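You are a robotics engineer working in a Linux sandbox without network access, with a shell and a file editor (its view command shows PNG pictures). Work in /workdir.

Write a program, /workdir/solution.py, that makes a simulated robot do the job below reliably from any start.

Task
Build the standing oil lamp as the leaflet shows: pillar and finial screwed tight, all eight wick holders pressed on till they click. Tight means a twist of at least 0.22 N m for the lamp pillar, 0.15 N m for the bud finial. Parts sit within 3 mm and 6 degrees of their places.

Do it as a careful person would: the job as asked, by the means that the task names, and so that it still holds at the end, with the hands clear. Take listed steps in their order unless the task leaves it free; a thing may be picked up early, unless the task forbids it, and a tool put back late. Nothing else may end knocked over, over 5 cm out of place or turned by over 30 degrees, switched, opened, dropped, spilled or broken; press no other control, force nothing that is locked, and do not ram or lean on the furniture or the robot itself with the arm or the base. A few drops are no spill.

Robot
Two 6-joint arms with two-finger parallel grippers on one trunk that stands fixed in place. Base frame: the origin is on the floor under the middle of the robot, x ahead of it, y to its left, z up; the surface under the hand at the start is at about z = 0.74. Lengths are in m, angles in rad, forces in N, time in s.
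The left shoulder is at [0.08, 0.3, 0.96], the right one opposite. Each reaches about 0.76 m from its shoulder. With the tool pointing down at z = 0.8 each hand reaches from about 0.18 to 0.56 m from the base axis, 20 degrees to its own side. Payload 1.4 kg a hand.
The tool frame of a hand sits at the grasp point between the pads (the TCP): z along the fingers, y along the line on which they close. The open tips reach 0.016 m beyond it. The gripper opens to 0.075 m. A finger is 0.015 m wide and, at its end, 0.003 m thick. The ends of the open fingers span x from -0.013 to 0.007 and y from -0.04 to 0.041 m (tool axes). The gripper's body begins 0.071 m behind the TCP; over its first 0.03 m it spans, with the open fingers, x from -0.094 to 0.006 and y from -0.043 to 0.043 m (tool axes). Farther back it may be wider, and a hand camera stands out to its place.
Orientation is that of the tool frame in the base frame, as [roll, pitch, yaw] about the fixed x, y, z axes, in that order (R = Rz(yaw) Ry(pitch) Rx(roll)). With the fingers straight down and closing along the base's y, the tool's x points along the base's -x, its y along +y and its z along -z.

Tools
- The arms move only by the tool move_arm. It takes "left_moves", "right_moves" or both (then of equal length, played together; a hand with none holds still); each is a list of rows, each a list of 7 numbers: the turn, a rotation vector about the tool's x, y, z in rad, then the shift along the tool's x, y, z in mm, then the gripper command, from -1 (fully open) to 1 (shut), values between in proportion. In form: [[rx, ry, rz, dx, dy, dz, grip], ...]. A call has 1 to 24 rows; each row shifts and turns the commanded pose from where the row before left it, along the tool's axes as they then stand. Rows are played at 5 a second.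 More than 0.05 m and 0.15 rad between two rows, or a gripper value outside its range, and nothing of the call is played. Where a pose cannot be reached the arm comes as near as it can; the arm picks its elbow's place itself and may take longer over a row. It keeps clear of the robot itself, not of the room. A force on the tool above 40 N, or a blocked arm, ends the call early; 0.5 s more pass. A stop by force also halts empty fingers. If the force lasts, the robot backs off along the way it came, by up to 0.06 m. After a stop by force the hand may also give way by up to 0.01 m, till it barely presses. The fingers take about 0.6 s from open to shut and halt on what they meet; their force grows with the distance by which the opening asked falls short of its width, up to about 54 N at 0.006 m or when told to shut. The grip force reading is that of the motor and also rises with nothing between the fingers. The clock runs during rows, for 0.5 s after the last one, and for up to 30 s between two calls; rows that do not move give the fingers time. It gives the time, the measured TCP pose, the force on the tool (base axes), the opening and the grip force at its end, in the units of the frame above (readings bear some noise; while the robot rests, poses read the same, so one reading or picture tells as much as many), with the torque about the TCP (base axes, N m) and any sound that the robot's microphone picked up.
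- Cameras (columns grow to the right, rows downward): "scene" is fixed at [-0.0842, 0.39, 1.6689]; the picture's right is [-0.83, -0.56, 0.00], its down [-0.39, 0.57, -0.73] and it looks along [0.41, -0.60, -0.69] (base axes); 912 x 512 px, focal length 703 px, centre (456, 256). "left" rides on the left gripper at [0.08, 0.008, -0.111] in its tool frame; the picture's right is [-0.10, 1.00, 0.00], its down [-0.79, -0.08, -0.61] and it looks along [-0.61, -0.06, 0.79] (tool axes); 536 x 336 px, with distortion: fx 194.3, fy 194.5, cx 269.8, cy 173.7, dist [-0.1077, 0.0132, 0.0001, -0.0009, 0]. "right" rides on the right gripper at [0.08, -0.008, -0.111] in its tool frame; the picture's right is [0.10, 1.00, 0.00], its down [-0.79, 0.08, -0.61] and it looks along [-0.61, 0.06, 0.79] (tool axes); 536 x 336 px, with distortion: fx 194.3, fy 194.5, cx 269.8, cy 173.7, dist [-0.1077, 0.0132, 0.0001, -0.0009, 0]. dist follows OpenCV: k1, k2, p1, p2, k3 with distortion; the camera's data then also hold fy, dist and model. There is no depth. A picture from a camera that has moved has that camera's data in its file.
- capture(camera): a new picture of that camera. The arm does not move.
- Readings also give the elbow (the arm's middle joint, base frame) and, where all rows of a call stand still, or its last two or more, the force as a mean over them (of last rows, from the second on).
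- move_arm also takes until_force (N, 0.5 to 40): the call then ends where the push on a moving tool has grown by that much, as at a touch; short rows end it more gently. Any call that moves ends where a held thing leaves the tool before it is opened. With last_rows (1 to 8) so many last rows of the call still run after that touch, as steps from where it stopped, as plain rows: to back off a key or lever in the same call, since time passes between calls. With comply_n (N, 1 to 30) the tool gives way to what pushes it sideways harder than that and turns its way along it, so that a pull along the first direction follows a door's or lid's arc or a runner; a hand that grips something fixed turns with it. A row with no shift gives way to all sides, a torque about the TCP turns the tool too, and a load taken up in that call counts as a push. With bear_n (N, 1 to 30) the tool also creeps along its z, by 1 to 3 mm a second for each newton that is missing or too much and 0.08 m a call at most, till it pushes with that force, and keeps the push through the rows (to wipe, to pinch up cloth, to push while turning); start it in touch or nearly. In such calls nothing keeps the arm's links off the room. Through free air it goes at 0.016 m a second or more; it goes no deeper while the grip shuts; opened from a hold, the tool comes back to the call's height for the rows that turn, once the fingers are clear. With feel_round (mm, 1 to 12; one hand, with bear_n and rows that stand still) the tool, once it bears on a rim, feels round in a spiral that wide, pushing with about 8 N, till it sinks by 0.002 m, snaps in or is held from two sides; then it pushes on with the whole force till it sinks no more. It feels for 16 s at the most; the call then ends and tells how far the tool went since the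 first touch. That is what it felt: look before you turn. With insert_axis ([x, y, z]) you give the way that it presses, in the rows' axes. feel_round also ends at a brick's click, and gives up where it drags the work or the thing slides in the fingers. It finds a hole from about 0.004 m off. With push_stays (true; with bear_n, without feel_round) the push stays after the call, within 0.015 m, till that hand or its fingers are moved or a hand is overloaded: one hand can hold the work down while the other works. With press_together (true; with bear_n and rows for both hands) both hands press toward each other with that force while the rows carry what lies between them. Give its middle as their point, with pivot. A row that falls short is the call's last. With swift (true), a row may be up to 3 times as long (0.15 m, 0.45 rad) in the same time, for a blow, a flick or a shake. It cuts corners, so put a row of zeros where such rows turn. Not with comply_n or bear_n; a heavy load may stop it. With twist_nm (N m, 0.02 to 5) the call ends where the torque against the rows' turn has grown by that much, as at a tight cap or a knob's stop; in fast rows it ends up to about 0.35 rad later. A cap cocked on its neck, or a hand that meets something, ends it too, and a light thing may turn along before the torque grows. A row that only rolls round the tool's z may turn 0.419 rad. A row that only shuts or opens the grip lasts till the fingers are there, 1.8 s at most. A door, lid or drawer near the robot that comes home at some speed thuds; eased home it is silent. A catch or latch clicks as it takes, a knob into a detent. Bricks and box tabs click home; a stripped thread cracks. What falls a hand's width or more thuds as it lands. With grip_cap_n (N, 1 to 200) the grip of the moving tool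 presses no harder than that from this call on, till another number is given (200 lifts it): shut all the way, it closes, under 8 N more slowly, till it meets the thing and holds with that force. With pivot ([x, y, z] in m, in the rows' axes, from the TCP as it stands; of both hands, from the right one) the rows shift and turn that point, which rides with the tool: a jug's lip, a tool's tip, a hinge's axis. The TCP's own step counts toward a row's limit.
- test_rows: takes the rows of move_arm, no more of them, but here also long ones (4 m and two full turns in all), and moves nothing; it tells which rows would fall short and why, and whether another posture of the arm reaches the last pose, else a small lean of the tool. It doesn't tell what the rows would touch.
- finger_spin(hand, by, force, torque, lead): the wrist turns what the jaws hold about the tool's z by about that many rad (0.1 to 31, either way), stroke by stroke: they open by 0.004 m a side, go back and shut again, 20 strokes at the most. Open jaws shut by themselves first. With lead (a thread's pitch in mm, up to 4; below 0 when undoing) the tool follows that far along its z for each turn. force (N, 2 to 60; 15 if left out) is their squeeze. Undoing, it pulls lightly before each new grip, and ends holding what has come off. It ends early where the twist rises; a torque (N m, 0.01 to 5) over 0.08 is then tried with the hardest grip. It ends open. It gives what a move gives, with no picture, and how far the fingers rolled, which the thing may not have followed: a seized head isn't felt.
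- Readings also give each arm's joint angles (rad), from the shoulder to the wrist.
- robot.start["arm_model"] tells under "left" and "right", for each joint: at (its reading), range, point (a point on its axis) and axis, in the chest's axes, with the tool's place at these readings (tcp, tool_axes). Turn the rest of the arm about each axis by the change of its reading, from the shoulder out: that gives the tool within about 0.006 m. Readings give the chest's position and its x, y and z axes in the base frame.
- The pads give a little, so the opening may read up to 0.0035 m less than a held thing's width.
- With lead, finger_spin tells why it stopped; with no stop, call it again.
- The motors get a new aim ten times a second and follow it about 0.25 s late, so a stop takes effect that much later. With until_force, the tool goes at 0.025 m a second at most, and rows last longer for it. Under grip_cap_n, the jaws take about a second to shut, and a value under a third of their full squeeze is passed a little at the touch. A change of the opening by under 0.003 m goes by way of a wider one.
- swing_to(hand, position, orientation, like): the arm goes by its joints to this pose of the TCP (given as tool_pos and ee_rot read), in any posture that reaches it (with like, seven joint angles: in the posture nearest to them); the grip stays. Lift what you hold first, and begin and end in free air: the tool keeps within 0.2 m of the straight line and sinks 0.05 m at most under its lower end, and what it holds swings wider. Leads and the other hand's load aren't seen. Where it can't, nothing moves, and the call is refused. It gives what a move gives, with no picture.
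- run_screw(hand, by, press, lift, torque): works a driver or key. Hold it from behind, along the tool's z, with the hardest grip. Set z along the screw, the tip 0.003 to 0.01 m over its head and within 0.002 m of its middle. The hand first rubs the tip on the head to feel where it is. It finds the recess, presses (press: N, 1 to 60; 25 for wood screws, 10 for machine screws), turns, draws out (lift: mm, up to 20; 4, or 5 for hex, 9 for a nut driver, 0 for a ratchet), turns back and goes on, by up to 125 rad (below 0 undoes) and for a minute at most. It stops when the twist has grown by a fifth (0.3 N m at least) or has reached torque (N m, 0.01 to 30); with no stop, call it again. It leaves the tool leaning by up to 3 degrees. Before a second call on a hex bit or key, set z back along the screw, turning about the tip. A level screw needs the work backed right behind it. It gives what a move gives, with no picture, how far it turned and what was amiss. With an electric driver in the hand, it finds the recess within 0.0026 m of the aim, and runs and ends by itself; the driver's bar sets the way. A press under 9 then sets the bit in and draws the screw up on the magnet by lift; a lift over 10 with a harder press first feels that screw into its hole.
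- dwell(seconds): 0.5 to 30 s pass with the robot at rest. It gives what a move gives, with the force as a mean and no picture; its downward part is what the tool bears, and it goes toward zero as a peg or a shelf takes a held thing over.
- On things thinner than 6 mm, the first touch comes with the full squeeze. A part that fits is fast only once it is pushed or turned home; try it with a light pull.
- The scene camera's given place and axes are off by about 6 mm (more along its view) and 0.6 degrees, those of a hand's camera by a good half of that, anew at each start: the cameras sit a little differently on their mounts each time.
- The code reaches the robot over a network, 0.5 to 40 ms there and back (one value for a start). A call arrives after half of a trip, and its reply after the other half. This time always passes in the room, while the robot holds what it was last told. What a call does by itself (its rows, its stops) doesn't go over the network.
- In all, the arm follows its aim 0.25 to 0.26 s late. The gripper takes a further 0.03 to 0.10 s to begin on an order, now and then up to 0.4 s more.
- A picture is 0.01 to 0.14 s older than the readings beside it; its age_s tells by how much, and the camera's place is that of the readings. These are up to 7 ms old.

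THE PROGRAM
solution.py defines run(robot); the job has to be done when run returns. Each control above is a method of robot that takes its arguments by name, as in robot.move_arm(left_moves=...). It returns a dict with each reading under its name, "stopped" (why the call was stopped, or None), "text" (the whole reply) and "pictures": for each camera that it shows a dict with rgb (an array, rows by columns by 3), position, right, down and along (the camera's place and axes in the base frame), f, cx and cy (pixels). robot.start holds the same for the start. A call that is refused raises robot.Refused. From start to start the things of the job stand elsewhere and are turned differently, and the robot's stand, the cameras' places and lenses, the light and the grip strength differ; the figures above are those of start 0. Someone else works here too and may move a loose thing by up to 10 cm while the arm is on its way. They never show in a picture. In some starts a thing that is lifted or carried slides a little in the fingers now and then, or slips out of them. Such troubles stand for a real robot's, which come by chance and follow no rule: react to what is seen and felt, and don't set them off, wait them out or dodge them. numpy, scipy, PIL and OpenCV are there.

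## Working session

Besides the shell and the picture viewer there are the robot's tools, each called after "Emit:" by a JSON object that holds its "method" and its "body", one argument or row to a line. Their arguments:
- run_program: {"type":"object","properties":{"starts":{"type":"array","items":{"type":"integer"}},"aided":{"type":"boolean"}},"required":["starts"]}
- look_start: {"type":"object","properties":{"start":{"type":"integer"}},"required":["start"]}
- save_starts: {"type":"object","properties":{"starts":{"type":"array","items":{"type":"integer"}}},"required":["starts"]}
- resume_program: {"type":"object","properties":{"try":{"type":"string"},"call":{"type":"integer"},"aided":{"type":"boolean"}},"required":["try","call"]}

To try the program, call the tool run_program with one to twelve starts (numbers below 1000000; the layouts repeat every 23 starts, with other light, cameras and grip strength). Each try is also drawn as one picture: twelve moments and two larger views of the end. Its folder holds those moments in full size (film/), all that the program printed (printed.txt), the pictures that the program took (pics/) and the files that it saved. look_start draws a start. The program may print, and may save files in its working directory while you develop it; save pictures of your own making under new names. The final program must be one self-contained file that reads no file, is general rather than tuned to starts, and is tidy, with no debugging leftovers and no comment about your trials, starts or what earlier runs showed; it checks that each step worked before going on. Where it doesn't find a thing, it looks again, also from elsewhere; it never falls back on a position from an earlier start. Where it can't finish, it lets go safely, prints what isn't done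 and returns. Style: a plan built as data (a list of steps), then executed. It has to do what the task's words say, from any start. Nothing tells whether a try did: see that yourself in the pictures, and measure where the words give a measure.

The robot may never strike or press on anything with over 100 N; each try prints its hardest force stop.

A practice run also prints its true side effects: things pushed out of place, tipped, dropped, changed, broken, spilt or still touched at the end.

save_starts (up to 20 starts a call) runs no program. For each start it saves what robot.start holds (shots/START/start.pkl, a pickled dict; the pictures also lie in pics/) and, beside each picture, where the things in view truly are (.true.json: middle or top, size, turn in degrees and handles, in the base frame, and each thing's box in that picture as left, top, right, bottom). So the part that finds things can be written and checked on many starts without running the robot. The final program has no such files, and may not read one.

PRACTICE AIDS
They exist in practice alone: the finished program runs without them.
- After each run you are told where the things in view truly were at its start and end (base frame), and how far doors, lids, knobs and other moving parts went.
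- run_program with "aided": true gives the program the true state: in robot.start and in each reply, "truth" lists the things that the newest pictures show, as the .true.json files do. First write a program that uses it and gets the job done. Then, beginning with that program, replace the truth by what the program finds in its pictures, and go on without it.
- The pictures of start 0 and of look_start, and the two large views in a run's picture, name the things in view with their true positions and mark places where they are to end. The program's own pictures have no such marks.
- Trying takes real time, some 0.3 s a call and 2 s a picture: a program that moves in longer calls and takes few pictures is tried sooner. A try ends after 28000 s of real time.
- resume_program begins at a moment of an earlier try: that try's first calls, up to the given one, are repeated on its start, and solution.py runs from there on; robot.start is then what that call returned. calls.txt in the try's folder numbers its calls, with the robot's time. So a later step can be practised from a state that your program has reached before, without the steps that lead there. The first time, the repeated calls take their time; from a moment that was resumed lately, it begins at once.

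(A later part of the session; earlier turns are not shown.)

```bash
cd /workdir; cat src/i_build.py
```

```text
from h_scene import *


# ---------------------------------------------------------------- taking parts up and putting them down

HOVER, PICK_ROOM, RELEASE_ROOM = 0.03, 0.01, 0.007


class Move:
    """The best way for a hand to take a thing to a place, given the costs of grasps there and here."""

    def __init__(self, hand, thing, grasps, here, there, place, turn_cost=0.0):
        spins = np.arange(len(Grasps.SPINS))
        total = here[:, :, None] + there[:, None] + (turn_cost + 0.0 * spins)[spins - spins[:, None]]
        kind, first, last = np.unravel_index(total.argmin(), total.shape)
        self.hand, self.thing, self.width, self.cost = hand, thing, grasps.width, total.min()
        self.grasp = turns(2, Grasps.SPINS[first]) @ grasps.kinds[kind]
        turn = turns(2, Grasps.SPINS[last]) @ grasps.leans[kind] @ turns(2, -Grasps.SPINS[first])
        self.end = None if place is None else place @ turn


def cheapest(moves):
    return min((move for move in moves if np.isfinite(move.cost)), key=lambda move: move.cost, default=None)


class Handling(Scene):
    """Picking and placing on the table."""

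    looker = None

    def pick_costs(self, hand, thing, grasps, frame=None, least=MM):
        frame = thing.frame if frame is None else frame
        space, tools = self.space(hand, grasps.width + PICK_ROOM, [thing]), grasps.tools(frame)
        blind = behind_trunk((raised(tools, HOVER) @ hand.model.mount)[..., :3, 3], frame[:3, 3])
        return grasps.cost[:, None] + 2 * blind + space.cost(tools, (0, HOVER), apply(frame, thing.shape.cloud), least)

    def free_spots(self, thing, hands):
        """Places on the table with room round them for a thing, the handiest for some hands first."""
        spots = np.column_stack(grid(np.arange(0.24, 0.6, 0.02), np.arange(-0.6, 0.61, 0.02), [TABLE_Z]))
        room = np.min([self.bench.open_top(spots), -inset(self.bench.board, Bench.BOARD, spots) + 0.02]
                      + [length((spots - other.position)[:, :2]) - other.shape.radius for other in self.others(thing)], 0)
        room -= thing.shape.radius
        reach = np.max([abs(length((spots - hand.model.base)[:, :2]) - 0.36) for hand in hands], 0)
        cost, found = reach - 1.5 * np.minimum(room, 0.08) + 0.05 * length(spots - thing.position), []
        for k in np.argsort(cost):
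            if room[k] > 0.02 and all(length(spots[k] - other) > 0.05 for other in found):
                found.append(spots[k])
        return [pose(spot) for spot in found[:10]]

    def relay(self, thing, onward=None, hands=()):
        """A move that stands a thing on a free spot, from which it can go onward."""
        grasps, found = Grasps(thing.shape, thing.upright), []
        for hand in self.hands:
            here = self.pick_costs(hand, thing, grasps)
            space = self.space(hand, grasps.width + RELEASE_ROOM, [thing])
            for spot in self.free_spots(thing, [hand, *hands]) if np.isfinite(here.min()) else ():
                there = space.cost(grasps.tools(spot, True), (0, HOVER)) + grasps.lean_cost[:, None]
                move = Move(hand, thing, grasps, here, there, spot)
                if onward and np.isfinite(move.cost):
                    move.cost += min(then.cost for then in onward(thing, spot))
                found.append(move)
                if move.cost < here.min() + 6:
                    break
        return cheapest(found)

    def grip(self, hand, tool, width):
        """Go down to a pose from just above it, and shut the fingers on something of this width."""
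        hand.settle(raised(tool, 0.8 * HOVER), 1.5 * MM)
        height = hand.lower(tool, 0.0, spots=[-2 * MM])
        if hand.resting and height > 3.5 * MM:
            raise Trouble("the fingers met something")
        if not hand.resting and length(hand.miss(tool)[3:]) > 1.5 * MM:
            hand.settle(tool, 1.5 * MM)
        hand.shut()
        if abs(hand.gap + MM - width) > 2.5 * MM:
            hand.open_to(width + PICK_ROOM)
            raise Trouble("the fingers did not close on the part")

    def pick(self, move):
        hand, thing = move.hand, move.thing
        hand.open_to(move.width + PICK_ROOM)
        self.travel(hand, raised(thing.frame @ move.grasp, HOVER))
        view = self.look(hand)
        if not behind_trunk(view.eye, thing.position) and self.fit_loose(thing, [view], np.full(3, 0.7 * MM)) < 0.25:
            raise Trouble(f"the {thing.shape.name} is not where it was")
        tool = thing.frame @ move.grasp
        self.grip(hand, tool, move.width)
        off = inverse(hand.tool) @ tool
        thing.in_hand = pose(off[:3, 3] * (1, 0, 1), rot(rotvec(off) * (0, 1, 0))) @ inverse(move.grasp)
        thing.rest = shifted(thing.frame, -self.bench.floor(thing.middle))
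        self.loose.remove(thing)
        hand.load = thing
        hand.go(raised(tool, HOVER))
        self.fit_held(hand, self.look(hand))

    def approach(self, hand, frame):
        """Bring the held part as near to a pose as there is free air, where a slide in the fingers does no harm."""
        self.travel(hand, self.space(hand).way_out(frame @ inverse(hand.load.in_hand))[-1])

    def release(self, hand):
        hand.relax()
        hand.open_to(hand.gap + MM + RELEASE_ROOM)

    def put_down(self, hand, end):
        thing = hand.load
        self.approach(hand, raised(end, HOVER))
        self.fit_held(hand, self.look(hand))
        tool = end @ inverse(thing.in_hand)
        self.travel(hand, raised(tool, HOVER))
        hand.settle(raised(tool, 0.8 * HOVER), 2 * MM)
        height = hand.lower(tool, 6 * MM, spots=[0.0], beyond=0.01)
        frame = hand.tool @ thing.in_hand
        self.release(hand)
        if frame[2, 2] > 0.8:
            frame = pose(self.bench.floor(frame[:3, 3]), rot(UP * heading(frame[:, 0])))
        thing.frame = frame
        self.loose.append(thing)
        hand.go(raised(hand.tool, HOVER))
        if height > 6 * MM:
            raise Trouble(f"the {thing.shape.name} came down on something")

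    def set_aside(self, hand):
        """Put the held part down on a free spot, as it stood or lay before, so that it is easy to take up again."""
        thing = hand.load
        grasps = Grasps(thing.shape, thing.rest[2, 2] > 0.9)
        ends = np.vstack([spot @ turns(2, Grasps.SPINS) @ thing.rest for spot in self.free_spots(thing, [hand])])
        costs = self.space(hand, hand.gap + RELEASE_ROOM).cost(ends @ inverse(thing.in_hand), (4 * MM, HOVER))
        self.put_down(hand, min(ends[np.argsort(costs)[:8]], key=lambda end: np.min(
            self.pick_costs(hand, thing, grasps, end) + grasps.lean_cost[:, None])))

    def fetch(self, shape, onward, hands):
        """Take up a part of this shape so that it can go onward, by way of a free spot if need be."""
        inspected = None
        for _ in range(8):
            things = [thing for thing in self.loose if thing.shape is shape]
            if not things:
                raise Trouble(f"no {shape.name} is to be seen")
            things.sort(key=lambda thing: (thing is not inspected, not thing.upright, min(
                length(thing.position - hand.model.base) for hand in hands)))
            move, direct = self.next_move(things, onward, hands)
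            if (move.thing, move.hand) != (inspected, self.looker):
                inspected, self.looker = move.thing, move.hand
                self.inspect(move.hand, move.thing)
                continue
            self.pick(move)
            if direct:
                return move
            if move.end is None:
                self.set_aside(move.hand)
            else:
                self.put_down(move.hand, move.end)
            self.looker = None
        raise Trouble(f"the {shape.name} cannot be brought within reach")

    def next_move(self, things, onward, hands):
        """The easiest move for one of some things, and whether it takes the thing all the way."""
        found = []
        for thing in things:
            direct = cheapest(onward(thing, thing.frame)) if thing.upright else None
            relay = None if direct and direct.cost < 8 else self.relay(thing, onward, hands)
            if relay:
                relay.cost += 2
            found += [(move, move is direct) for move in (direct, relay) if move]
            if any(move.cost < 12 for move, _ in found):
                break
        return min(found, key=lambda entry: entry[0].cost) if found else (self.any_move(things), False)

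    def any_move(self, things):
        """A move without an end, which only takes one of some things out of a tight spot, brushing it if need be."""
        grasps = {thing: Grasps(thing.shape, thing.upright) for thing in things}
        costs = {(hand, thing): self.pick_costs(hand, thing, grasps[thing], least=-4 * MM)
                 for hand in self.hands for thing in things}
        move = cheapest(Move(hand, thing, grasps[thing], cost, cost, None) for (hand, thing), cost in costs.items())
        if not move:
            raise Trouble(f"the {things[0].shape.name} cannot be grasped")
        return move


# ---------------------------------------------------------------- building the lamp

def runs(space, tools, cost):
    """For each grasp, through how many further spins it can be turned clockwise."""
    q = space.model.postures(tools)[0]
    step = (cost < 6) & np.roll(cost < 6, 1, 1) & (abs(q - np.roll(q, 1, 1)).max(-1) < 35 * DEG)
    return np.cumprod([np.roll(step, k, 1) for k in range(15)], 0).sum(0)


def interpolate(place, places, rows):
    return np.array([np.interp(place, places, column) for column in np.transpose(rows)])


class Builder(Handling):
    """The steps of the plan."""

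    PITCH, OVER_TIP = 1.25 * MM, 0.014
    # away from the arm's base, where the joints' friction takes up most of the way, and across
    RUBS = np.array([(0, 2, 0), (0, -4, 0), (-5, 1, 0), (-2, 2, 0), (7, -1, 0), (3, -2, 0), (0, 0, 0)]) * MM

    def onward(self, shape, place, lift, turn_cost=0.0, turning=False):
        """How parts can go to a place on the lamp: the hands that reach it, and a function that rates the moves."""
        grasps, costs = Grasps(shape), {}
        for hand in self.hands:
            space, tools = self.space(hand, grasps.width + RELEASE_ROOM), grasps.tools(place)
            cost = np.full(tools.shape[:2], np.inf)
            cost[grasps.firm] = space.cost(tools[grasps.firm], (0, lift / 2, lift))
            if turning:
                cost += 1.5 * np.maximum(6 - runs(space, tools, cost), 0)
            if np.isfinite(cost.min()):
                costs[hand] = cost

        def moves(thing, frame):
            return [Move(hand, thing, grasps, self.pick_costs(hand, thing, grasps, frame), cost, place, turn_cost)
                    for hand, cost in costs.items()]

        return moves, costs

    def join(self, part, frame):
        part.frame, part.in_hand = frame, None
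        self.lamp.append(part)
        self.unused.remove(part.shape)

    def look_at_lamp(self, hand):
        view = self.look(hand)
        if hand.load:
            self.fit_held(hand, view)
        if self.fit_lamp([view], held=[hand.load] if hand.load else []) < 0.2:
            raise Trouble("the lamp is not where it was")
        hand.offset = view.offset
        view.tool, view.camera = view.offset @ view.tool, view.offset @ view.camera
        return view

    def find_foot(self):
        self.survey()
        foot = next((thing for thing in self.loose if thing.shape is FOOT), None)
        if not foot:
            raise Trouble("the foot is not to be seen")
        self.inspect(min(self.hands, key=lambda hand: length(foot.position - hand.model.base)), foot)
        self.loose.remove(foot)
        self.join(foot, pose(self.bench.floor(foot.position)))

    def seat(self, height, yaw):
        return pose(self.lamp[0].position + height * UP, rot(UP * yaw))

    def pecks(self, hand, place, rim, rubs=(), first_aside=0.0):
        """Lower the held part over a rod or pin, again and again, each time where its hole is then likeliest to be.

        place is a function, since the part's place may shift with each look at the lamp; the tip of the rod is rim
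        above it. Each time the tool's pose for that place is given out, with the height at which the hand ended.
        """
        part, offsets = hand.load, grid_of(8 * MM, 0.5 * MM)
        belief = np.exp(-0.5 * length(offsets / (3 * MM, 1.2 * MM, 1)) ** 2) + 0.03 * np.exp(-length(offsets) / (4 * MM))
        catches = length(offsets - offsets[:, None]) < 1.3 * MM
        self.approach(hand, raised(place(), rim + self.OVER_TIP))
        self.look_at_lamp(hand)
        self.travel(hand, raised(place() @ inverse(part.in_hand), rim + self.OVER_TIP))
        for k in range(16):
            if k % 3 == 1 or k == 0:
                view = self.look_at_lamp(hand)
                axes = rot(UP * heading(part.position - view.eye))
            aim = place() @ inverse(part.in_hand)
            aside = first_aside * aim[:3, 1] * (k == 0)
            tool = shifted(aim, axes @ offsets[np.argmax(catches @ belief)] + aside)
            hand.settle(raised(tool, rim + 0.01))
            height, tried = hand.lower(tool, rim + 3 * MM, spots=[rim, 0.0], beyond=6 * MM), [hand.tool]
            for rub in rubs if height > rim - 8 * MM and not aside.any() else ():
                hand.press(6, rot(UP * heading(part.position - hand.model.base)) @ rub)
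                tried.append(hand.tool)
                if hand.above(tool) < height - 2.5 * MM:
                    tool = shifted(tool, hand.miss(tool)[3:] * (-1, -1, 0))
                    height = hand.lower(tool, np.inf, spots=[0.0], beyond=6 * MM)
                    break
            yield tool, height
            spots = (np.array(tried) - aim)[:, :3, 3] @ axes * (1, 1, 0)
            belief[length(offsets - spots[:, None]).min(0) < 1.3 * MM] *= 0.15
            hand.go(raised(tool, max(height, rim) + self.OVER_TIP))
        raise Trouble(f"the {part.shape.name} does not go on")

    def bring(self, shape, height, turning=False):
        """Take up a part for the rod. Returns the hand, a function for the part's place, and the rod's tip above it."""
        rod = self.part(PILLAR if PILLAR not in self.unused else FOOT)
        rim = rod.position[2] + rod.shape.height - TABLE_Z - height
        aligned = shape is THREE_DISH
        turn_cost = np.where(np.arange(len(Grasps.SPINS)) % 2 * aligned, np.inf, 0.0)
        reference = self.part(FIVE_DISH if aligned else FOOT)
        moves, costs = self.onward(shape, self.seat(height, reference.yaw), rim + self.OVER_TIP, turn_cost, turning)
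        if not costs:
            raise Trouble("no hand reaches the lamp")
        move = self.fetch(shape, moves, list(costs))
        yaw = heading(move.end[:, 0]) - reference.yaw
        return move.hand, lambda: self.seat(height, yaw + reference.yaw), rim

    def slide_on(self, shape, height):
        """Slide a part down the rod till it rests on the one below."""
        if shape not in self.unused:
            return
        hand, place, rim = self.bring(shape, height)
        for tool, ended in self.pecks(hand, place, rim, self.RUBS):
            for force in (8, 12):
                if 5 * MM < ended < rim - 8 * MM:
                    hand.press(force)
                    ended = hand.lower(tool, np.inf, spots=[0.0], beyond=6 * MM)
            if ended < 5 * MM:
                return self.leave_on(hand, place())

    def start_thread(self, shape, height):
        """Set a part on the rod's thread, at this height, and turn it a little way in."""
        hand, place, rim = self.bring(shape, height, turning=True)
        touches = [-np.inf]
        for tool, _ in self.pecks(hand, place, rim, self.RUBS, first_aside=7 * MM):
            touches.append(hand.model.read(hand.reply)[2, 3])
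            if touches[-1] < max(touches) - 2.3 * MM:
                break
        part, tool = hand.load, raised(hand.tool, -1.5 * MM)
        axis = (tool @ part.in_hand)[:3, 3]
        arc = np.array([turn_about(axis, -UP * angle) @ tool for angle in np.arange(1, 13) * 7.5 * DEG])
        free = self.space(hand, hand.gap).room_at(arc) > 2 * MM
        hand.go(*arc[:np.cumprod(free).sum()])
        self.leave_on(hand, place())

    def leave_on(self, hand, frame):
        """Let go of the held part on the lamp, back off, and see that it sits there."""
        part = hand.load
        self.release(hand)
        self.join(part, frame)
        self.doubted = part
        self.check_seat(hand, part)
        self.doubted = None

    def check_seat(self, hand, part):
        def sits(views):
            seen = Thing(part.shape, part.frame)
            share = fit([seen], views, (0, 0, 0), (0, 0, 3 * MM), self.others(part))
            return share > 0.25 and abs(seen.position[2] - part.position[2]) < 2.5 * MM

        hand.go(*self.space(hand).way_out(hand.tool)[1:])
        if not sits([self.look_at_lamp(hand)]):
            views = self.examine(hand, part.middle, part.shape.radius)
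            self.fit_lamp(views)
            if not sits(views):
                raise Trouble(f"the {part.shape.name} is not seen in its place")

    def press_holder(self, shape, number):
        """Press a holder on a free pin of a dish, the furthest that a hand can serve."""
        dish = self.part(shape)
        for _ in range(4):
            taken = [part.position for part in self.on_dish(dish)]
            if len(taken) > number:
                return
            pins = [pin for pin in shape.pins if length(apply(dish.frame, pin) - taken).min() > 0.01]
            base = min((hand.model.base for hand in self.hands), key=lambda base: length(base - dish.position))
            pins.sort(key=lambda pin: -length(apply(dish.frame, pin) - base))
            for pin in pins:
                moves, costs = self.onward(HOLDER, pose(apply(dish.frame, pin)), 0.01 + self.OVER_TIP)
                if costs and min(cost.min() for cost in costs.values()) < 5:
                    return self.press_on(self.fetch(HOLDER, moves, list(costs)), dish, pin)
            away = wrap(heading(base - dish.position) - heading(apply(dish.frame, pins[-1]) - dish.position))
            self.turn_dish(dish, np.sign(away) * 48 * DEG)
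        raise Trouble("no hand reaches the pin")

    def press_on(self, move, dish, pin):
        hand = move.hand

        def place():
            return pose(apply(dish.frame, pin), move.end[:3, :3])

        for _ in self.pecks(hand, place, 6 * MM):
            for force in (9, 12, 15):
                hand.press(force)
                if hand.clicked:
                    return self.leave_on(hand, place())

    def turn_dish(self, dish, angle):
        """Turn a dish on the rod by one of its holders."""
        grasps, group, found = Grasps(HOLDER), self.on_dish(dish), []
        turn = turn_about(dish.position, UP * angle)
        for hand in self.hands:
            space = self.space(hand, grasps.width + PICK_ROOM, group)
            for holder in group[1:]:
                tools = grasps.tools(holder.frame)
                cost = self.pick_costs(hand, holder, grasps) + space.cost(turn @ tools, (0, HOVER))
                cost[~grasps.firm] = np.inf
                found.append((cost.min(), hand, holder, inverse(holder.frame) @ tools.reshape(-1, 4, 4)[cost.argmin()]))
        cost, hand, holder, grasp = min(found, key=lambda entry: entry[0], default=(np.inf,) * 4)
        if not np.isfinite(cost):
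            raise Trouble(f"the {dish.shape.name} cannot be turned")
        goal = dish.yaw + angle
        hand.open_to(grasps.width + PICK_ROOM)
        self.travel(hand, raised(holder.frame @ grasp, HOVER))
        self.look_at_lamp(hand)
        self.grip(hand, holder.frame @ grasp, grasps.width)
        angle, tool = wrap(goal - dish.yaw), hand.tool
        arc = [turn_about(dish.position, UP * part) for part in np.linspace(0, angle, int(abs(angle) / 0.1) + 2)[1:]]
        hand.go(*(turn @ tool for turn in arc))
        for part in group:
            part.frame = arc[-1] @ part.frame
        self.release(hand)
        hand.go(raised(hand.tool, HOVER))
        self.look_at_lamp(hand)

    def beak_offset(self):
        """How far the upper dish must turn to have a beak over one of the lower dish."""
        upper, lower = self.part(THREE_DISH), self.part(FIVE_DISH)
        hand = min(self.hands, key=lambda hand: length(upper.position - hand.model.base))
        self.fit_lamp(self.examine(hand, (upper.position + lower.position) / 2, FIVE_DISH.radius))
        return wrap(lower.yaw - upper.yaw, 24 * DEG)

    def align_dishes(self):
        for _ in range(5):
            offset = self.beak_offset()
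            if abs(offset) < 2.5 * DEG:
                return
            self.turn_dish(self.part(THREE_DISH), offset)
        raise Trouble("the beaks are not in line")

    def stroke(self, part, grip, height):
        """The hand, the grasp and the angle of the best stroke for screwing a part down to a height."""
        grasps, found = Grasps(part.shape, grip=grip), []
        tools = grasps.tools(pose(part.position))[grasps.firm]
        for hand in self.hands:
            space = self.space(hand, grasps.width + RELEASE_ROOM, [part])
            cost = space.cost(tools, (TABLE_Z + height - part.position[2], 3 * MM), part.points)
            count = runs(space, tools, cost)
            for kind, spin in np.argwhere(count > 0):
                for steps in range(1, count[kind, spin] + 1):
                    worst = cost[kind, spin - np.arange(steps + 1)].max()
                    found.append((worst + 0.3 * grasps.cost[kind] + 20 / steps, hand, tools[kind, spin], steps))
        if not found:
            raise Trouble(f"the {part.shape.name} cannot be turned")
        _, hand, tool, steps = min(found, key=lambda entry: entry[0])
        return hand, shifted(tool, -part.position), steps * Grasps.SPINS[1]

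    def screw_on(self, shape, height, thread, grip, torque):
        """Screw a part on, stroke by stroke, till the twist exceeds that of an empty stroke by the torque."""
        if shape in self.unused:
            self.start_thread(shape, height + thread)
        part = self.part(shape)
        hand, grasp, span = self.stroke(part, grip, height)
        angles, leads, idle = np.arange(0, span + DEG, 12 * DEG), [], []

        def tool(angle):
            return shifted(turns(2, -angle) @ grasp, part.position)

        def swing(*stops):
            hand.go(*map(tool, stops), leads=[interpolate(angle, angles, leads) for angle in stops])

        hand.open_to(grip[1] + RELEASE_ROOM)
        self.travel(hand, tool(0))
        self.look_at_lamp(hand)
        hand.settle(tool(0))
        for angle in angles:
            hand.go(tool(angle))
            hand.learn(tool(angle))
            leads.append(hand.lead.copy())
            idle.append(hand.twist)
        angle, idle, twists = span, ndimage.median_filter(idle, 5), [0.0]
        for _ in range(int(8 * 2 * np.pi / span)):
            swing(*np.linspace(angle, 0, int(angle / 0.14) + 2)[1:])
            self.look_at_lamp(hand)
            hand.settle(tool(0), MM)
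            leads[:] = np.array(leads) + np.outer(np.exp(-angles / 0.5), hand.lead - leads[0])
            hand.shut()
            if abs(hand.gap + MM - grip[1]) > 3 * MM:
                hand.open_to(grip[1] + PICK_ROOM)
                raise Trouble(f"the fingers did not close on the {shape.name}")
            angle, snug, twists = 0.0, min(twists[-2:]) > 0.6 * torque, [0.0, 0.0]
            while angle < span - DEG and min(twists[-2:]) < torque:
                loose = part.position[2] - TABLE_Z - height > 0.6 * self.PITCH
                step = min((4 if snug or twists[-1] > 0.5 * torque else 48 if loose else 16) * DEG, span - angle)
                part.frame = raised(part.frame, -min(self.PITCH * step / (2 * np.pi), part.position[2] - TABLE_Z - height))
                swing(*np.linspace(angle, angle + step, int(step / 0.14) + 2)[1:])
                angle += step
                twists.append(hand.twist - np.interp(angle, angles, idle))
            self.release(hand)
            if min(twists[-2:]) >= torque:
                part.frame = self.seat(height, part.yaw)
                return self.check_seat(hand, part)
        raise Trouble(f"the {shape.name} does not come tight")

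    def park_hands(self):
        for hand in self.hands:
            self.park(hand)

    def let_go(self):
        """Put whatever is held on the table, and take the hands out of the way."""
        for hand in self.hands:
            if hand.load:
                bottom = (hand.tool @ hand.load.in_hand)[:3, 3]
                tops = [part.points[:, 2].max() for part in self.lamp if length((part.position - bottom)[:2]) < 0.01]
                if max(tops, default=0.0) > bottom[2]:
                    hand.go(raised(hand.tool, max(tops) - bottom[2] + self.OVER_TIP))
                self.set_aside(hand)
            elif hand.grip > 0:
                hand.open_to(hand.gap + PICK_ROOM)
        self.park_hands()


# ---------------------------------------------------------------- the plan

MARGIN, ATTEMPTS = 1.5, 5
PLAN = [
    ("find the foot", Builder.find_foot),
    ("slide the drip plate on", Builder.slide_on, DRIP_PLATE, 0.032),
    ("slide the knop on", Builder.slide_on, KNOP, 0.056),
    ("slide the ribbed ring on", Builder.slide_on, RING, 0.086),
    ("screw the pillar tight", Builder.screw_on, PILLAR, 0.104, 5 * MM, (0.0386, 0.0344), 0.22 * MARGIN),
    ("slide the five-beaked dish on", Builder.slide_on, FIVE_DISH, 0.144),
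    *[(f"press holder {k} on the five-beaked dish", Builder.press_holder, FIVE_DISH, k) for k in range(1, 6)],
    ("slide the baluster on", Builder.slide_on, BALUSTER, 0.168),
    ("slide the three-beaked dish on", Builder.slide_on, THREE_DISH, 0.2),
    *[(f"press holder {k} on the three-beaked dish", Builder.press_holder, THREE_DISH, k) for k in range(1, 4)],
    ("bring the beaks in line", Builder.align_dishes),
    ("screw the finial tight", Builder.screw_on, FINIAL, 0.222, 6 * MM, (0.025, 0.026), 0.15 * MARGIN),
    ("take the hands away", Builder.park_hands),
]
```

Emit:
{"method": "run_program", "body": {
  "starts": [1,2,4,7,9,13,15,19],
  "aided": true
}}

```text
start 1: the program ran to its end; ended at 3963 s after 3005 calls; force stops 0; side effects: none; picture: runs/024_start1/film.png
truly, at the start (base frame, m): oil lamp foot middle [0.574, -0.04, 0.797], turned -39.0 degrees; drip plate middle [0.71, -0.125, 0.752], turned 50.0 degrees; pot-shaped knop middle [0.354, -0.059, 0.755], turned -49.0 degrees; ribbed ring middle [0.433, -0.206, 0.749], turned -14.0 degrees; five-beaked oil dish middle [0.463, 0.097, 0.752], turned -37.0 degrees; lamp baluster middle [0.283, -0.003, 0.756], turned 0.0 degrees; three-beaked oil dish middle [0.773, -0.299, 0.751], turned -25.0 degrees; lamp pillar middle [0.681, -0.37, 0.804], turned -48.0 degrees; bud finial middle [0.61, -0.337, 0.764], turned -63.0 degrees; wick holder middle [0.359, 0.033, 0.755], turned 37.0 degrees; wick holder middle [0.66, -0.256, 0.755], turned -120.0 degrees; wick holder middle [0.578, -0.229, 0.755], turned -87.0 degrees; wick holder middle [0.443, -0.1, 0.767], turned 79.0 degrees; wick holder middle [0.552, -0.201, 0.767], turned -130.0 degrees; wick holder middle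 [0.376, -0.12, 0.755], turned 126.0 degrees; wick holder middle [0.31, 0.128, 0.755], turned 78.0 degrees
truly, at the end (base frame, m): oil lamp foot middle [0.574, -0.04, 0.797], turned -39.0 degrees; drip plate middle [0.575, -0.04, 0.784], turned 58.0 degrees; pot-shaped knop middle [0.575, -0.04, 0.811], turned -110.0 degrees; ribbed ring middle [0.575, -0.04, 0.835], turned -38.0 degrees; five-beaked oil dish middle [0.568, -0.041, 0.896], turned -82.0 degrees; lamp baluster middle [0.575, -0.04, 0.924], turned -84.0 degrees; three-beaked oil dish middle [0.576, -0.047, 0.951], turned 14.0 degrees; bud finial middle [0.61, -0.337, 0.764], turned -63.0 degrees; wick holder middle [0.66, -0.256, 0.755], turned -120.0 degrees; wick holder middle [0.283, -0.046, 0.755], turned 175.0 degrees; wick holder middle [0.567, -0.085, 0.904], turned 129.0 degrees; wick holder middle [0.594, -0.022, 0.96], turned -103.0 degrees; wick holder middle [0.614, -0.062, 0.904], turned 165.0 degrees; wick holder middle [0.607, -0.009, 0.904], turned 143.0 degrees; wick holder middle [0.53, -0.047, 0.904], turned -23.0 degrees; wick holder board middle [0.49, -0.146, 0.748], turned -45.0 degrees
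12 slide the three-beaked dish on TROUBLE the three-beaked dish cannot be grasped call 987
12 slide the three-beaked dish on TROUBLE the three-beaked dish cannot be grasped call 1040
14 press holder 2 on the three-beaked dish TROUBLE the wick holder cannot be brought within reach call 1835
14 press holder 2 on the three-beaked dish TROUBLE the wick holder cannot be brought within reach call 2435
14 press holder 2 on the three-beaked dish TROUBLE the wick holder cannot be brought within reach call 3005

start 2: the program ran to its end; ended at 2226 s after 1538 calls; force stops 0; side effects: none; picture: runs/024_start2/film.png
truly, at the start (base frame, m): oil lamp foot middle [0.437, -0.334, 0.797], turned 81.0 degrees; drip plate middle [0.468, -0.545, 0.752], turned 90.0 degrees; pot-shaped knop middle [0.308, -0.221, 0.755], turned -90.0 degrees; ribbed ring middle [0.452, -0.011, 0.749], turned 76.0 degrees; five-beaked oil dish middle [0.431, -0.152, 0.752], turned -78.0 degrees; lamp baluster middle [0.275, -0.057, 0.756], turned 156.0 degrees; three-beaked oil dish middle [0.423, -0.72, 0.751], turned 73.0 degrees; lamp pillar middle [0.272, -0.534, 0.804], turned -5.0 degrees; bud finial middle [0.298, -0.713, 0.764], turned 40.0 degrees; wick holder middle [0.227, -0.152, 0.755], turned 77.0 degrees; wick holder middle [0.216, -0.39, 0.755], turned 96.0 degrees; wick holder middle [0.328, -0.463, 0.747], turned 178.0 degrees; wick holder middle [0.257, -0.182, 0.755], turned -151.0 degrees; wick holder middle [0.295, -0.157, 0.755], turned 63.0 degrees; wick holder middle [0.382, -0.535, 0.755], turned -140.0 degrees; wick holder middle [0.23, -0.378, 0.747], turned 75.0 degrees
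truly, at the end (base frame, m): oil lamp foot middle [0.437, -0.334, 0.797], turned 81.0 degrees; drip plate middle [0.438, -0.335, 0.784], turned 42.0 degrees; pot-shaped knop middle [0.436, -0.335, 0.811], turned 162.0 degrees; ribbed ring middle [0.436, -0.334, 0.835], turned 63.0 degrees; five-beaked oil dish middle [0.433, -0.34, 0.896], turned -33.0 degrees; lamp baluster middle [0.437, -0.335, 0.924], turned 12.0 degrees; three-beaked oil dish middle [0.444, -0.335, 0.951], turned 86.0 degrees; lamp pillar middle [0.437, -0.334, 0.908], turned 106.0 degrees; bud finial middle [0.298, -0.713, 0.764], turned 40.0 degrees; wick holder middle [0.216, -0.39, 0.755], turned 96.0 degrees; wick holder middle [0.463, -0.336, 0.96], turned -132.0 degrees; wick holder middle [0.465, -0.369, 0.904], turned 66.0 degrees; wick holder middle [0.394, -0.322, 0.903], turned -152.0 degrees; wick holder middle [0.23, -0.378, 0.747], turned 75.0 degrees; wick holder middle [0.412, -0.371, 0.904], turned -172.0 degrees; wick holder board middle [0.293, -0.35, 0.748], turned -90.0 degrees
14 press holder 2 on the three-beaked dish TROUBLE the wick holder cannot be brought within reach call 1316
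14 press holder 2 on the three-beaked dish TROUBLE the wick holder cannot be brought within reach call 1450
14 press holder 2 on the three-beaked dish TROUBLE right hand out of reach, approached as far as the arm can call 1538

start 4: the program ran to its end; ended at 1357 s after 907 calls; force stops 0; side effects: none; picture: runs/024_start4/film.png
truly, at the start (base frame, m): oil lamp foot middle [0.49, -0.312, 0.797], turned -125.0 degrees; drip plate middle [0.502, -0.507, 0.752], turned -91.0 degrees; pot-shaped knop middle [0.288, -0.2, 0.755], turned -179.0 degrees; ribbed ring middle [0.34, -0.043, 0.749], turned 95.0 degrees; five-beaked oil dish middle [0.473, -0.115, 0.752], turned 167.0 degrees; lamp baluster middle [0.341, -0.138, 0.756], turned 176.0 degrees; three-beaked oil dish middle [0.51, -0.68, 0.751], turned -13.0 degrees; lamp pillar middle [0.417, -0.441, 0.804], turned -2.0 degrees; bud finial middle [0.413, -0.533, 0.764], turned -166.0 degrees; wick holder middle [0.267, -0.313, 0.755], turned -47.0 degrees; wick holder middle [0.306, -0.456, 0.755], turned -161.0 degrees; wick holder middle [0.291, -0.414, 0.755], turned -19.0 degrees; wick holder middle [0.261, -0.357, 0.755], turned -124.0 degrees; wick holder middle [0.303, -0.489, 0.755], turned -144.0 degrees; wick holder middle [0.304, -0.633, 0.755], turned -107.0 degrees; wick holder middle [0.316, -0.602, 0.755], turned 72.0 degrees
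truly, at the end (base frame, m): oil lamp foot middle [0.49, -0.313, 0.797], turned -125.0 degrees; drip plate middle [0.49, -0.313, 0.784], turned -142.0 degrees; pot-shaped knop middle [0.491, -0.313, 0.811], turned 122.0 degrees; ribbed ring middle [0.491, -0.313, 0.835], turned 46.0 degrees; five-beaked oil dish middle [0.494, -0.308, 0.896], turned 140.0 degrees; lamp baluster middle [0.341, -0.138, 0.756], turned 176.0 degrees; three-beaked oil dish middle [0.51, -0.68, 0.751], turned -13.0 degrees; lamp pillar middle [0.49, -0.313, 0.908], turned 22.0 degrees; bud finial middle [0.413, -0.533, 0.764], turned -166.0 degrees; wick holder middle [0.532, -0.33, 0.903], turned -154.0 degrees; wick holder middle [0.306, -0.456, 0.755], turned -160.0 degrees; wick holder middle [0.288, -0.459, 0.747], turned 171.0 degrees; wick holder middle [0.303, -0.489, 0.755], turned -144.0 degrees; wick holder middle [0.304, -0.633, 0.755], turned -107.0 degrees; wick holder middle [0.316, -0.602, 0.755], turned 72.0 degrees; wick holder middle [0.376, -0.294, 0.767], turned 157.0 degrees
8 press holder 3 on the five-beaked dish TROUBLE the wick holder is not where it was call 690
8 press holder 3 on the five-beaked dish TROUBLE the fingers did not close on the part call 759
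8 press holder 3 on the five-beaked dish TROUBLE the wick holder is not where it was call 907

start 7: the program ran to its end; ended at 2567 s after 1595 calls; force stops 0; side effects: none; picture: runs/024_start7/film.png
truly, at the start (base frame, m): oil lamp foot middle [0.52, 0.166, 0.797], turned -45.0 degrees; drip plate middle [0.62, 0.073, 0.752], turned 130.0 degrees; pot-shaped knop middle [0.191, 0.19, 0.755], turned 71.0 degrees; ribbed ring middle [0.288, 0.317, 0.749], turned -55.0 degrees; five-beaked oil dish middle [0.406, 0.279, 0.752], turned -47.0 degrees; lamp baluster middle [0.29, 0.212, 0.756], turned 148.0 degrees; three-beaked oil dish middle [0.689, -0.136, 0.751], turned -63.0 degrees; lamp pillar middle [0.786, 0.05, 0.804], turned 16.0 degrees; bud finial middle [0.533, -0.017, 0.764], turned -80.0 degrees; wick holder middle [0.34, 0.131, 0.755], turned 13.0 degrees; wick holder middle [0.496, 0.064, 0.755], turned -68.0 degrees; wick holder middle [0.341, 0.066, 0.755], turned -49.0 degrees; wick holder middle [0.476, -0.1, 0.755], turned -26.0 degrees; wick holder middle [0.574, -0.049, 0.755], turned -27.0 degrees; wick holder middle [0.325, 0.383, 0.755], turned 137.0 degrees; wick holder middle [0.345, 0.198, 0.755], turned 142.0 degrees
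truly, at the end (base frame, m): oil lamp foot middle [0.52, 0.166, 0.797], turned -45.0 degrees; drip plate middle [0.521, 0.166, 0.784], turned 141.0 degrees; pot-shaped knop middle [0.52, 0.166, 0.811], turned -62.0 degrees; ribbed ring middle [0.52, 0.165, 0.835], turned 28.0 degrees; five-beaked oil dish middle [0.524, 0.161, 0.896], turned 42.0 degrees; lamp baluster middle [0.29, 0.212, 0.756], turned 148.0 degrees; three-beaked oil dish middle [0.689, -0.136, 0.751], turned -63.0 degrees; lamp pillar middle [0.52, 0.166, 0.908], turned -35.0 degrees; bud finial middle [0.533, -0.017, 0.764], turned -80.0 degrees; wick holder middle [0.34, 0.131, 0.755], turned 13.0 degrees; wick holder middle [0.496, 0.064, 0.755], turned -68.0 degrees; wick holder middle [0.341, 0.066, 0.755], turned -49.0 degrees; wick holder middle [0.476, -0.1, 0.755], turned -26.0 degrees; wick holder middle [0.574, -0.049, 0.755], turned -27.0 degrees; wick holder middle [0.561, 0.184, 0.905], turned -156.0 degrees; wick holder middle [0.497, 0.128, 0.904], turned -79.0 degrees
4 screw the pillar tight TROUBLE the lamp is not where it was call 282
5 slide the five-beaked dish on TROUBLE the five-beaked dish slipped out of the fingers call 590
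6 press holder 1 on the five-beaked dish TROUBLE left hand out of reach, approached as far as the arm can call 769
6 press holder 1 on the five-beaked dish TROUBLE the lamp is not where it was call 969
7 press holder 2 on the five-beaked dish TROUBLE the fingers did not close on the part call 1060
7 press holder 2 on the five-beaked dish TROUBLE left hand out of reach, approached as far as the arm can call 1100
9 press holder 4 on the five-beaked dish TROUBLE the wick holder cannot be brought within reach call 1393
9 press holder 4 on the five-beaked dish TROUBLE the wick holder cannot be brought within reach call 1495
9 press holder 4 on the five-beaked dish TROUBLE the wick holder cannot be brought within reach call 1595

start 9: the program ran to its end; ended at 2107 s after 1505 calls; force stops 0; side effects: none; picture: runs/024_start9/film.png
truly, at the start (base frame, m): oil lamp foot middle [0.567, 0.052, 0.797], turned -50.0 degrees; drip plate middle [0.675, -0.039, 0.752], turned -45.0 degrees; pot-shaped knop middle [0.279, 0.328, 0.755], turned -158.0 degrees; ribbed ring middle [0.366, 0.284, 0.749], turned -78.0 degrees; five-beaked oil dish middle [0.435, 0.175, 0.752], turned -44.0 degrees; lamp baluster middle [0.234, 0.129, 0.756], turned 126.0 degrees; three-beaked oil dish middle [0.76, -0.235, 0.751], turned -94.0 degrees; lamp pillar middle [0.582, -0.098, 0.804], turned -30.0 degrees; bud finial middle [0.621, -0.155, 0.764], turned -148.0 degrees; wick holder middle [0.419, 0.057, 0.767], turned 37.0 degrees; wick holder middle [0.283, 0.154, 0.755], turned 162.0 degrees; wick holder middle [0.747, -0.08, 0.755], turned -69.0 degrees; wick holder middle [0.389, -0.057, 0.755], turned 49.0 degrees; wick holder middle [0.317, 0.083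, 0.755], turned 64.0 degrees; wick holder middle [0.404, -0.116, 0.755], turned -153.0 degrees; wick holder middle [0.327, 0.035, 0.755], turned 145.0 degrees
truly, at the end (base frame, m): oil lamp foot middle [0.567, 0.052, 0.797], turned -50.0 degrees; five-beaked oil dish middle [0.562, 0.048, 0.896], turned -51.0 degrees; lamp baluster middle [0.567, 0.052, 0.924], turned -162.0 degrees; three-beaked oil dish middle [0.573, 0.051, 0.951], turned 73.0 degrees; bud finial middle [0.621, -0.155, 0.764], turned -148.0 degrees; wick holder middle [0.593, 0.045, 0.96], turned 96.0 degrees; wick holder middle [0.612, 0.055, 0.904], turned -172.0 degrees; wick holder middle [0.753, -0.072, 0.755], turned 165.0 degrees; wick holder middle [0.529, 0.077, 0.904], turned 133.0 degrees; wick holder middle [0.532, 0.024, 0.903], turned 161.0 degrees; wick holder middle [0.578, 0.096, 0.904], turned 144.0 degrees; wick holder middle [0.548, 0.035, 0.96], turned -134.0 degrees; leaflet middle [0.688, 0.181, 0.883], turned -44.0 degrees; wick holder board middle [0.446, -0.022, 0.748], turned -42.0 degrees
10 press holder 5 on the five-beaked dish TROUBLE things are not where they were call 876
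12 slide the three-beaked dish on TROUBLE the three-beaked dish slipped out of the fingers call 1127
15 press holder 3 on the three-beaked dish TROUBLE the wick holder cannot be grasped call 1364
15 press holder 3 on the three-beaked dish TROUBLE the wick holder is not where it was call 1427
15 press holder 3 on the three-beaked dish TROUBLE the fingers did not close on the part call 1505

start 13: the program ran to its end; ended at 2657 s after 1845 calls; force stops 0; side effects: none; picture: runs/024_start13/film.png
truly, at the start (base frame, m): oil lamp foot middle [0.557, 0.076, 0.797], turned -49.0 degrees; drip plate middle [0.652, -0.037, 0.752], turned -36.0 degrees; pot-shaped knop middle [0.321, 0.129, 0.755], turned 139.0 degrees; ribbed ring middle [0.242, 0.241, 0.749], turned 149.0 degrees; five-beaked oil dish middle [0.43, 0.186, 0.752], turned -46.0 degrees; lamp baluster middle [0.328, 0.298, 0.756], turned -79.0 degrees; three-beaked oil dish middle [0.71, -0.225, 0.751], turned -48.0 degrees; lamp pillar middle [0.575, -0.125, 0.804], turned 168.0 degrees; bud finial middle [0.657, -0.309, 0.764], turned 137.0 degrees; wick holder middle [0.436, -0.145, 0.755], turned 13.0 degrees; wick holder middle [0.273, 0.069, 0.755], turned 155.0 degrees; wick holder middle [0.76, -0.146, 0.755], turned 168.0 degrees; wick holder middle [0.273, 0.147, 0.755], turned -55.0 degrees; wick holder middle [0.528, -0.226, 0.755], turned -13.0 degrees; wick holder middle [0.433, 0.033, 0.755], turned 4.0 degrees; wick holder middle [0.354, -0.062, 0.755], turned -111.0 degrees
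truly, at the end (base frame, m): oil lamp foot middle [0.556, 0.074, 0.797], turned -52.0 degrees; drip plate middle [0.556, 0.074, 0.784], turned -15.0 degrees; pot-shaped knop middle [0.555, 0.074, 0.811], turned 148.0 degrees; ribbed ring middle [0.556, 0.074, 0.835], turned -154.0 degrees; five-beaked oil dish middle [0.55, 0.071, 0.896], turned -63.0 degrees; three-beaked oil dish middle [0.551, 0.07, 0.951], turned -52.0 degrees; bud finial middle [0.657, -0.309, 0.764], turned 137.0 degrees; wick holder middle [0.515, 0.053, 0.903], turned 74.0 degrees; wick holder middle [0.562, 0.029, 0.905], turned 131.0 degrees; wick holder middle [0.775, -0.139, 0.755], turned 12.0 degrees; wick holder middle [0.6, 0.066, 0.904], turned -90.0 degrees; wick holder middle [0.581, 0.064, 0.96], turned -71.0 degrees; wick holder middle [0.535, 0.058, 0.96], turned -162.0 degrees
1 slide the drip plate on TROUBLE the lamp is not where it was call 172
10 press holder 5 on the five-beaked dish TROUBLE things are not where they were call 1021
14 press holder 2 on the three-beaked dish TROUBLE the fingers did not close on the part call 1554
15 press holder 3 on the three-beaked dish TROUBLE the wick holder cannot be grasped call 1704
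15 press holder 3 on the three-beaked dish TROUBLE the wick holder cannot be grasped call 1755
15 press holder 3 on the three-beaked dish TROUBLE the wick holder cannot be grasped call 1845

start 15: the program ran to its end; ended at 478 s after 303 calls; force stops 0; side effects: none; picture: runs/024_start15/film.png
truly, at the start (base frame, m): oil lamp foot middle [0.494, -0.295, 0.797], turned -90.0 degrees; drip plate middle [0.507, -0.449, 0.752], turned -79.0 degrees; pot-shaped knop middle [0.352, -0.088, 0.755], turned -14.0 degrees; ribbed ring middle [0.454, 0.046, 0.749], turned 52.0 degrees; five-beaked oil dish middle [0.489, -0.124, 0.752], turned -96.0 degrees; lamp baluster middle [0.33, -0.17, 0.756], turned 146.0 degrees; three-beaked oil dish middle [0.396, -0.677, 0.751], turned -2.0 degrees; lamp pillar middle [0.468, -0.577, 0.804], turned 119.0 degrees; bud finial middle [0.266, -0.294, 0.764], turned -31.0 degrees; wick holder middle [0.329, -0.409, 0.747], turned -8.0 degrees; wick holder middle [0.308, -0.494, 0.755], turned 40.0 degrees; wick holder middle [0.41, -0.5, 0.755], turned -128.0 degrees; wick holder middle [0.3, -0.433, 0.755], turned 163.0 degrees; wick holder middle [0.257, -0.342, 0.755], turned 163.0 degrees; wick holder middle [0.396, -0.257, 0.755], turned -46.0 degrees; wick holder middle [0.547, -0.562, 0.755], turned -71.0 degrees
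truly, at the end (base frame, m): oil lamp foot middle [0.494, -0.295, 0.797], turned -90.0 degrees; drip plate middle [0.495, -0.295, 0.784], turned -127.0 degrees; pot-shaped knop middle [0.493, -0.295, 0.811], turned -110.0 degrees; ribbed ring middle [0.454, 0.046, 0.749], turned 52.0 degrees; five-beaked oil dish middle [0.489, -0.124, 0.752], turned -96.0 degrees; lamp baluster middle [0.33, -0.17, 0.756], turned 146.0 degrees; three-beaked oil dish middle [0.396, -0.677, 0.751], turned -2.0 degrees; bud finial middle [0.266, -0.294, 0.764], turned -31.0 degrees; wick holder middle [0.329, -0.409, 0.747], turned -8.0 degrees; wick holder middle [0.308, -0.494, 0.755], turned 40.0 degrees; wick holder middle [0.41, -0.5, 0.755], turned -128.0 degrees; wick holder middle [0.3, -0.433, 0.755], turned 163.0 degrees; wick holder middle [0.257, -0.342, 0.755], turned 163.0 degrees; wick holder middle [0.396, -0.257, 0.755], turned -46.0 degrees; wick holder middle [0.336, -0.436, 0.755], turned -138.0 degrees; wick holder board middle [0.343, -0.3, 0.748], turned -90.0 degrees
3 slide the ribbed ring on TROUBLE something stands where nothing stood call 198
3 slide the ribbed ring on TROUBLE something stands where nothing stood call 251
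3 slide the ribbed ring on TROUBLE something stands where nothing stood call 303

start 19: the program ran to its end; ended at 3207 s after 2333 calls; force stops 0; side effects: none; picture: runs/024_start19/film.png
truly, at the start (base frame, m): oil lamp foot middle [0.46, 0.057, 0.797], turned -45.0 degrees; drip plate middle [0.566, -0.053, 0.752], turned -41.0 degrees; pot-shaped knop middle [0.28, 0.08, 0.755], turned -45.0 degrees; ribbed ring middle [0.205, 0.194, 0.749], turned 37.0 degrees; five-beaked oil dish middle [0.335, 0.228, 0.752], turned -40.0 degrees; lamp baluster middle [0.175, 0.113, 0.756], turned -141.0 degrees; three-beaked oil dish middle [0.722, -0.125, 0.751], turned 35.0 degrees; lamp pillar middle [0.495, -0.131, 0.804], turned -152.0 degrees; bud finial middle [0.65, -0.256, 0.764], turned -78.0 degrees; wick holder middle [0.458, -0.242, 0.755], turned -77.0 degrees; wick holder middle [0.247, 0.112, 0.755], turned -37.0 degrees; wick holder middle [0.323, -0.003, 0.767], turned -83.0 degrees; wick holder middle [0.367, -0.076, 0.767], turned -16.0 degrees; wick holder middle [0.284, -0.042, 0.755], turned 101.0 degrees; wick holder middle [0.503, 0.163, 0.755], turned 36.0 degrees; wick holder middle [0.555, -0.194, 0.755], turned 81.0 degrees
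truly, at the end (base frame, m): oil lamp foot middle [0.46, 0.057, 0.797], turned -46.0 degrees; drip plate middle [0.461, 0.057, 0.784], turned -17.0 degrees; pot-shaped knop middle [0.46, 0.057, 0.811], turned -34.0 degrees; ribbed ring middle [0.46, 0.058, 0.835], turned -70.0 degrees; five-beaked oil dish middle [0.461, 0.051, 0.896], turned 8.0 degrees; lamp baluster middle [0.46, 0.057, 0.924], turned 62.0 degrees; three-beaked oil dish middle [0.467, 0.057, 0.951], turned 82.0 degrees; lamp pillar middle [0.46, 0.057, 0.908], turned -70.0 degrees; bud finial middle [0.46, 0.057, 0.986], turned -37.0 degrees; wick holder middle [0.429, 0.09, 0.904], turned -18.0 degrees; wick holder middle [0.504, 0.049, 0.904], turned 58.0 degrees; wick holder middle [0.419, 0.038, 0.904], turned 169.0 degrees; wick holder middle [0.481, 0.097, 0.903], turned 19.0 degrees; wick holder middle [0.466, 0.013, 0.904], turned 114.0 degrees; wick holder middle [0.443, 0.036, 0.96], turned -83.0 degrees; wick holder middle [0.45, 0.083, 0.96], turned 163.0 degrees
5 slide the five-beaked dish on TROUBLE something stands where nothing stood call 496
7 press holder 2 on the five-beaked dish TROUBLE the wick holder does not go on call 1042
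15 press holder 3 on the three-beaked dish TROUBLE something stands where nothing stood call 1770
17 screw the finial tight TROUBLE the lamp is not where it was call 2040
done 2333 calls 4150 s
```

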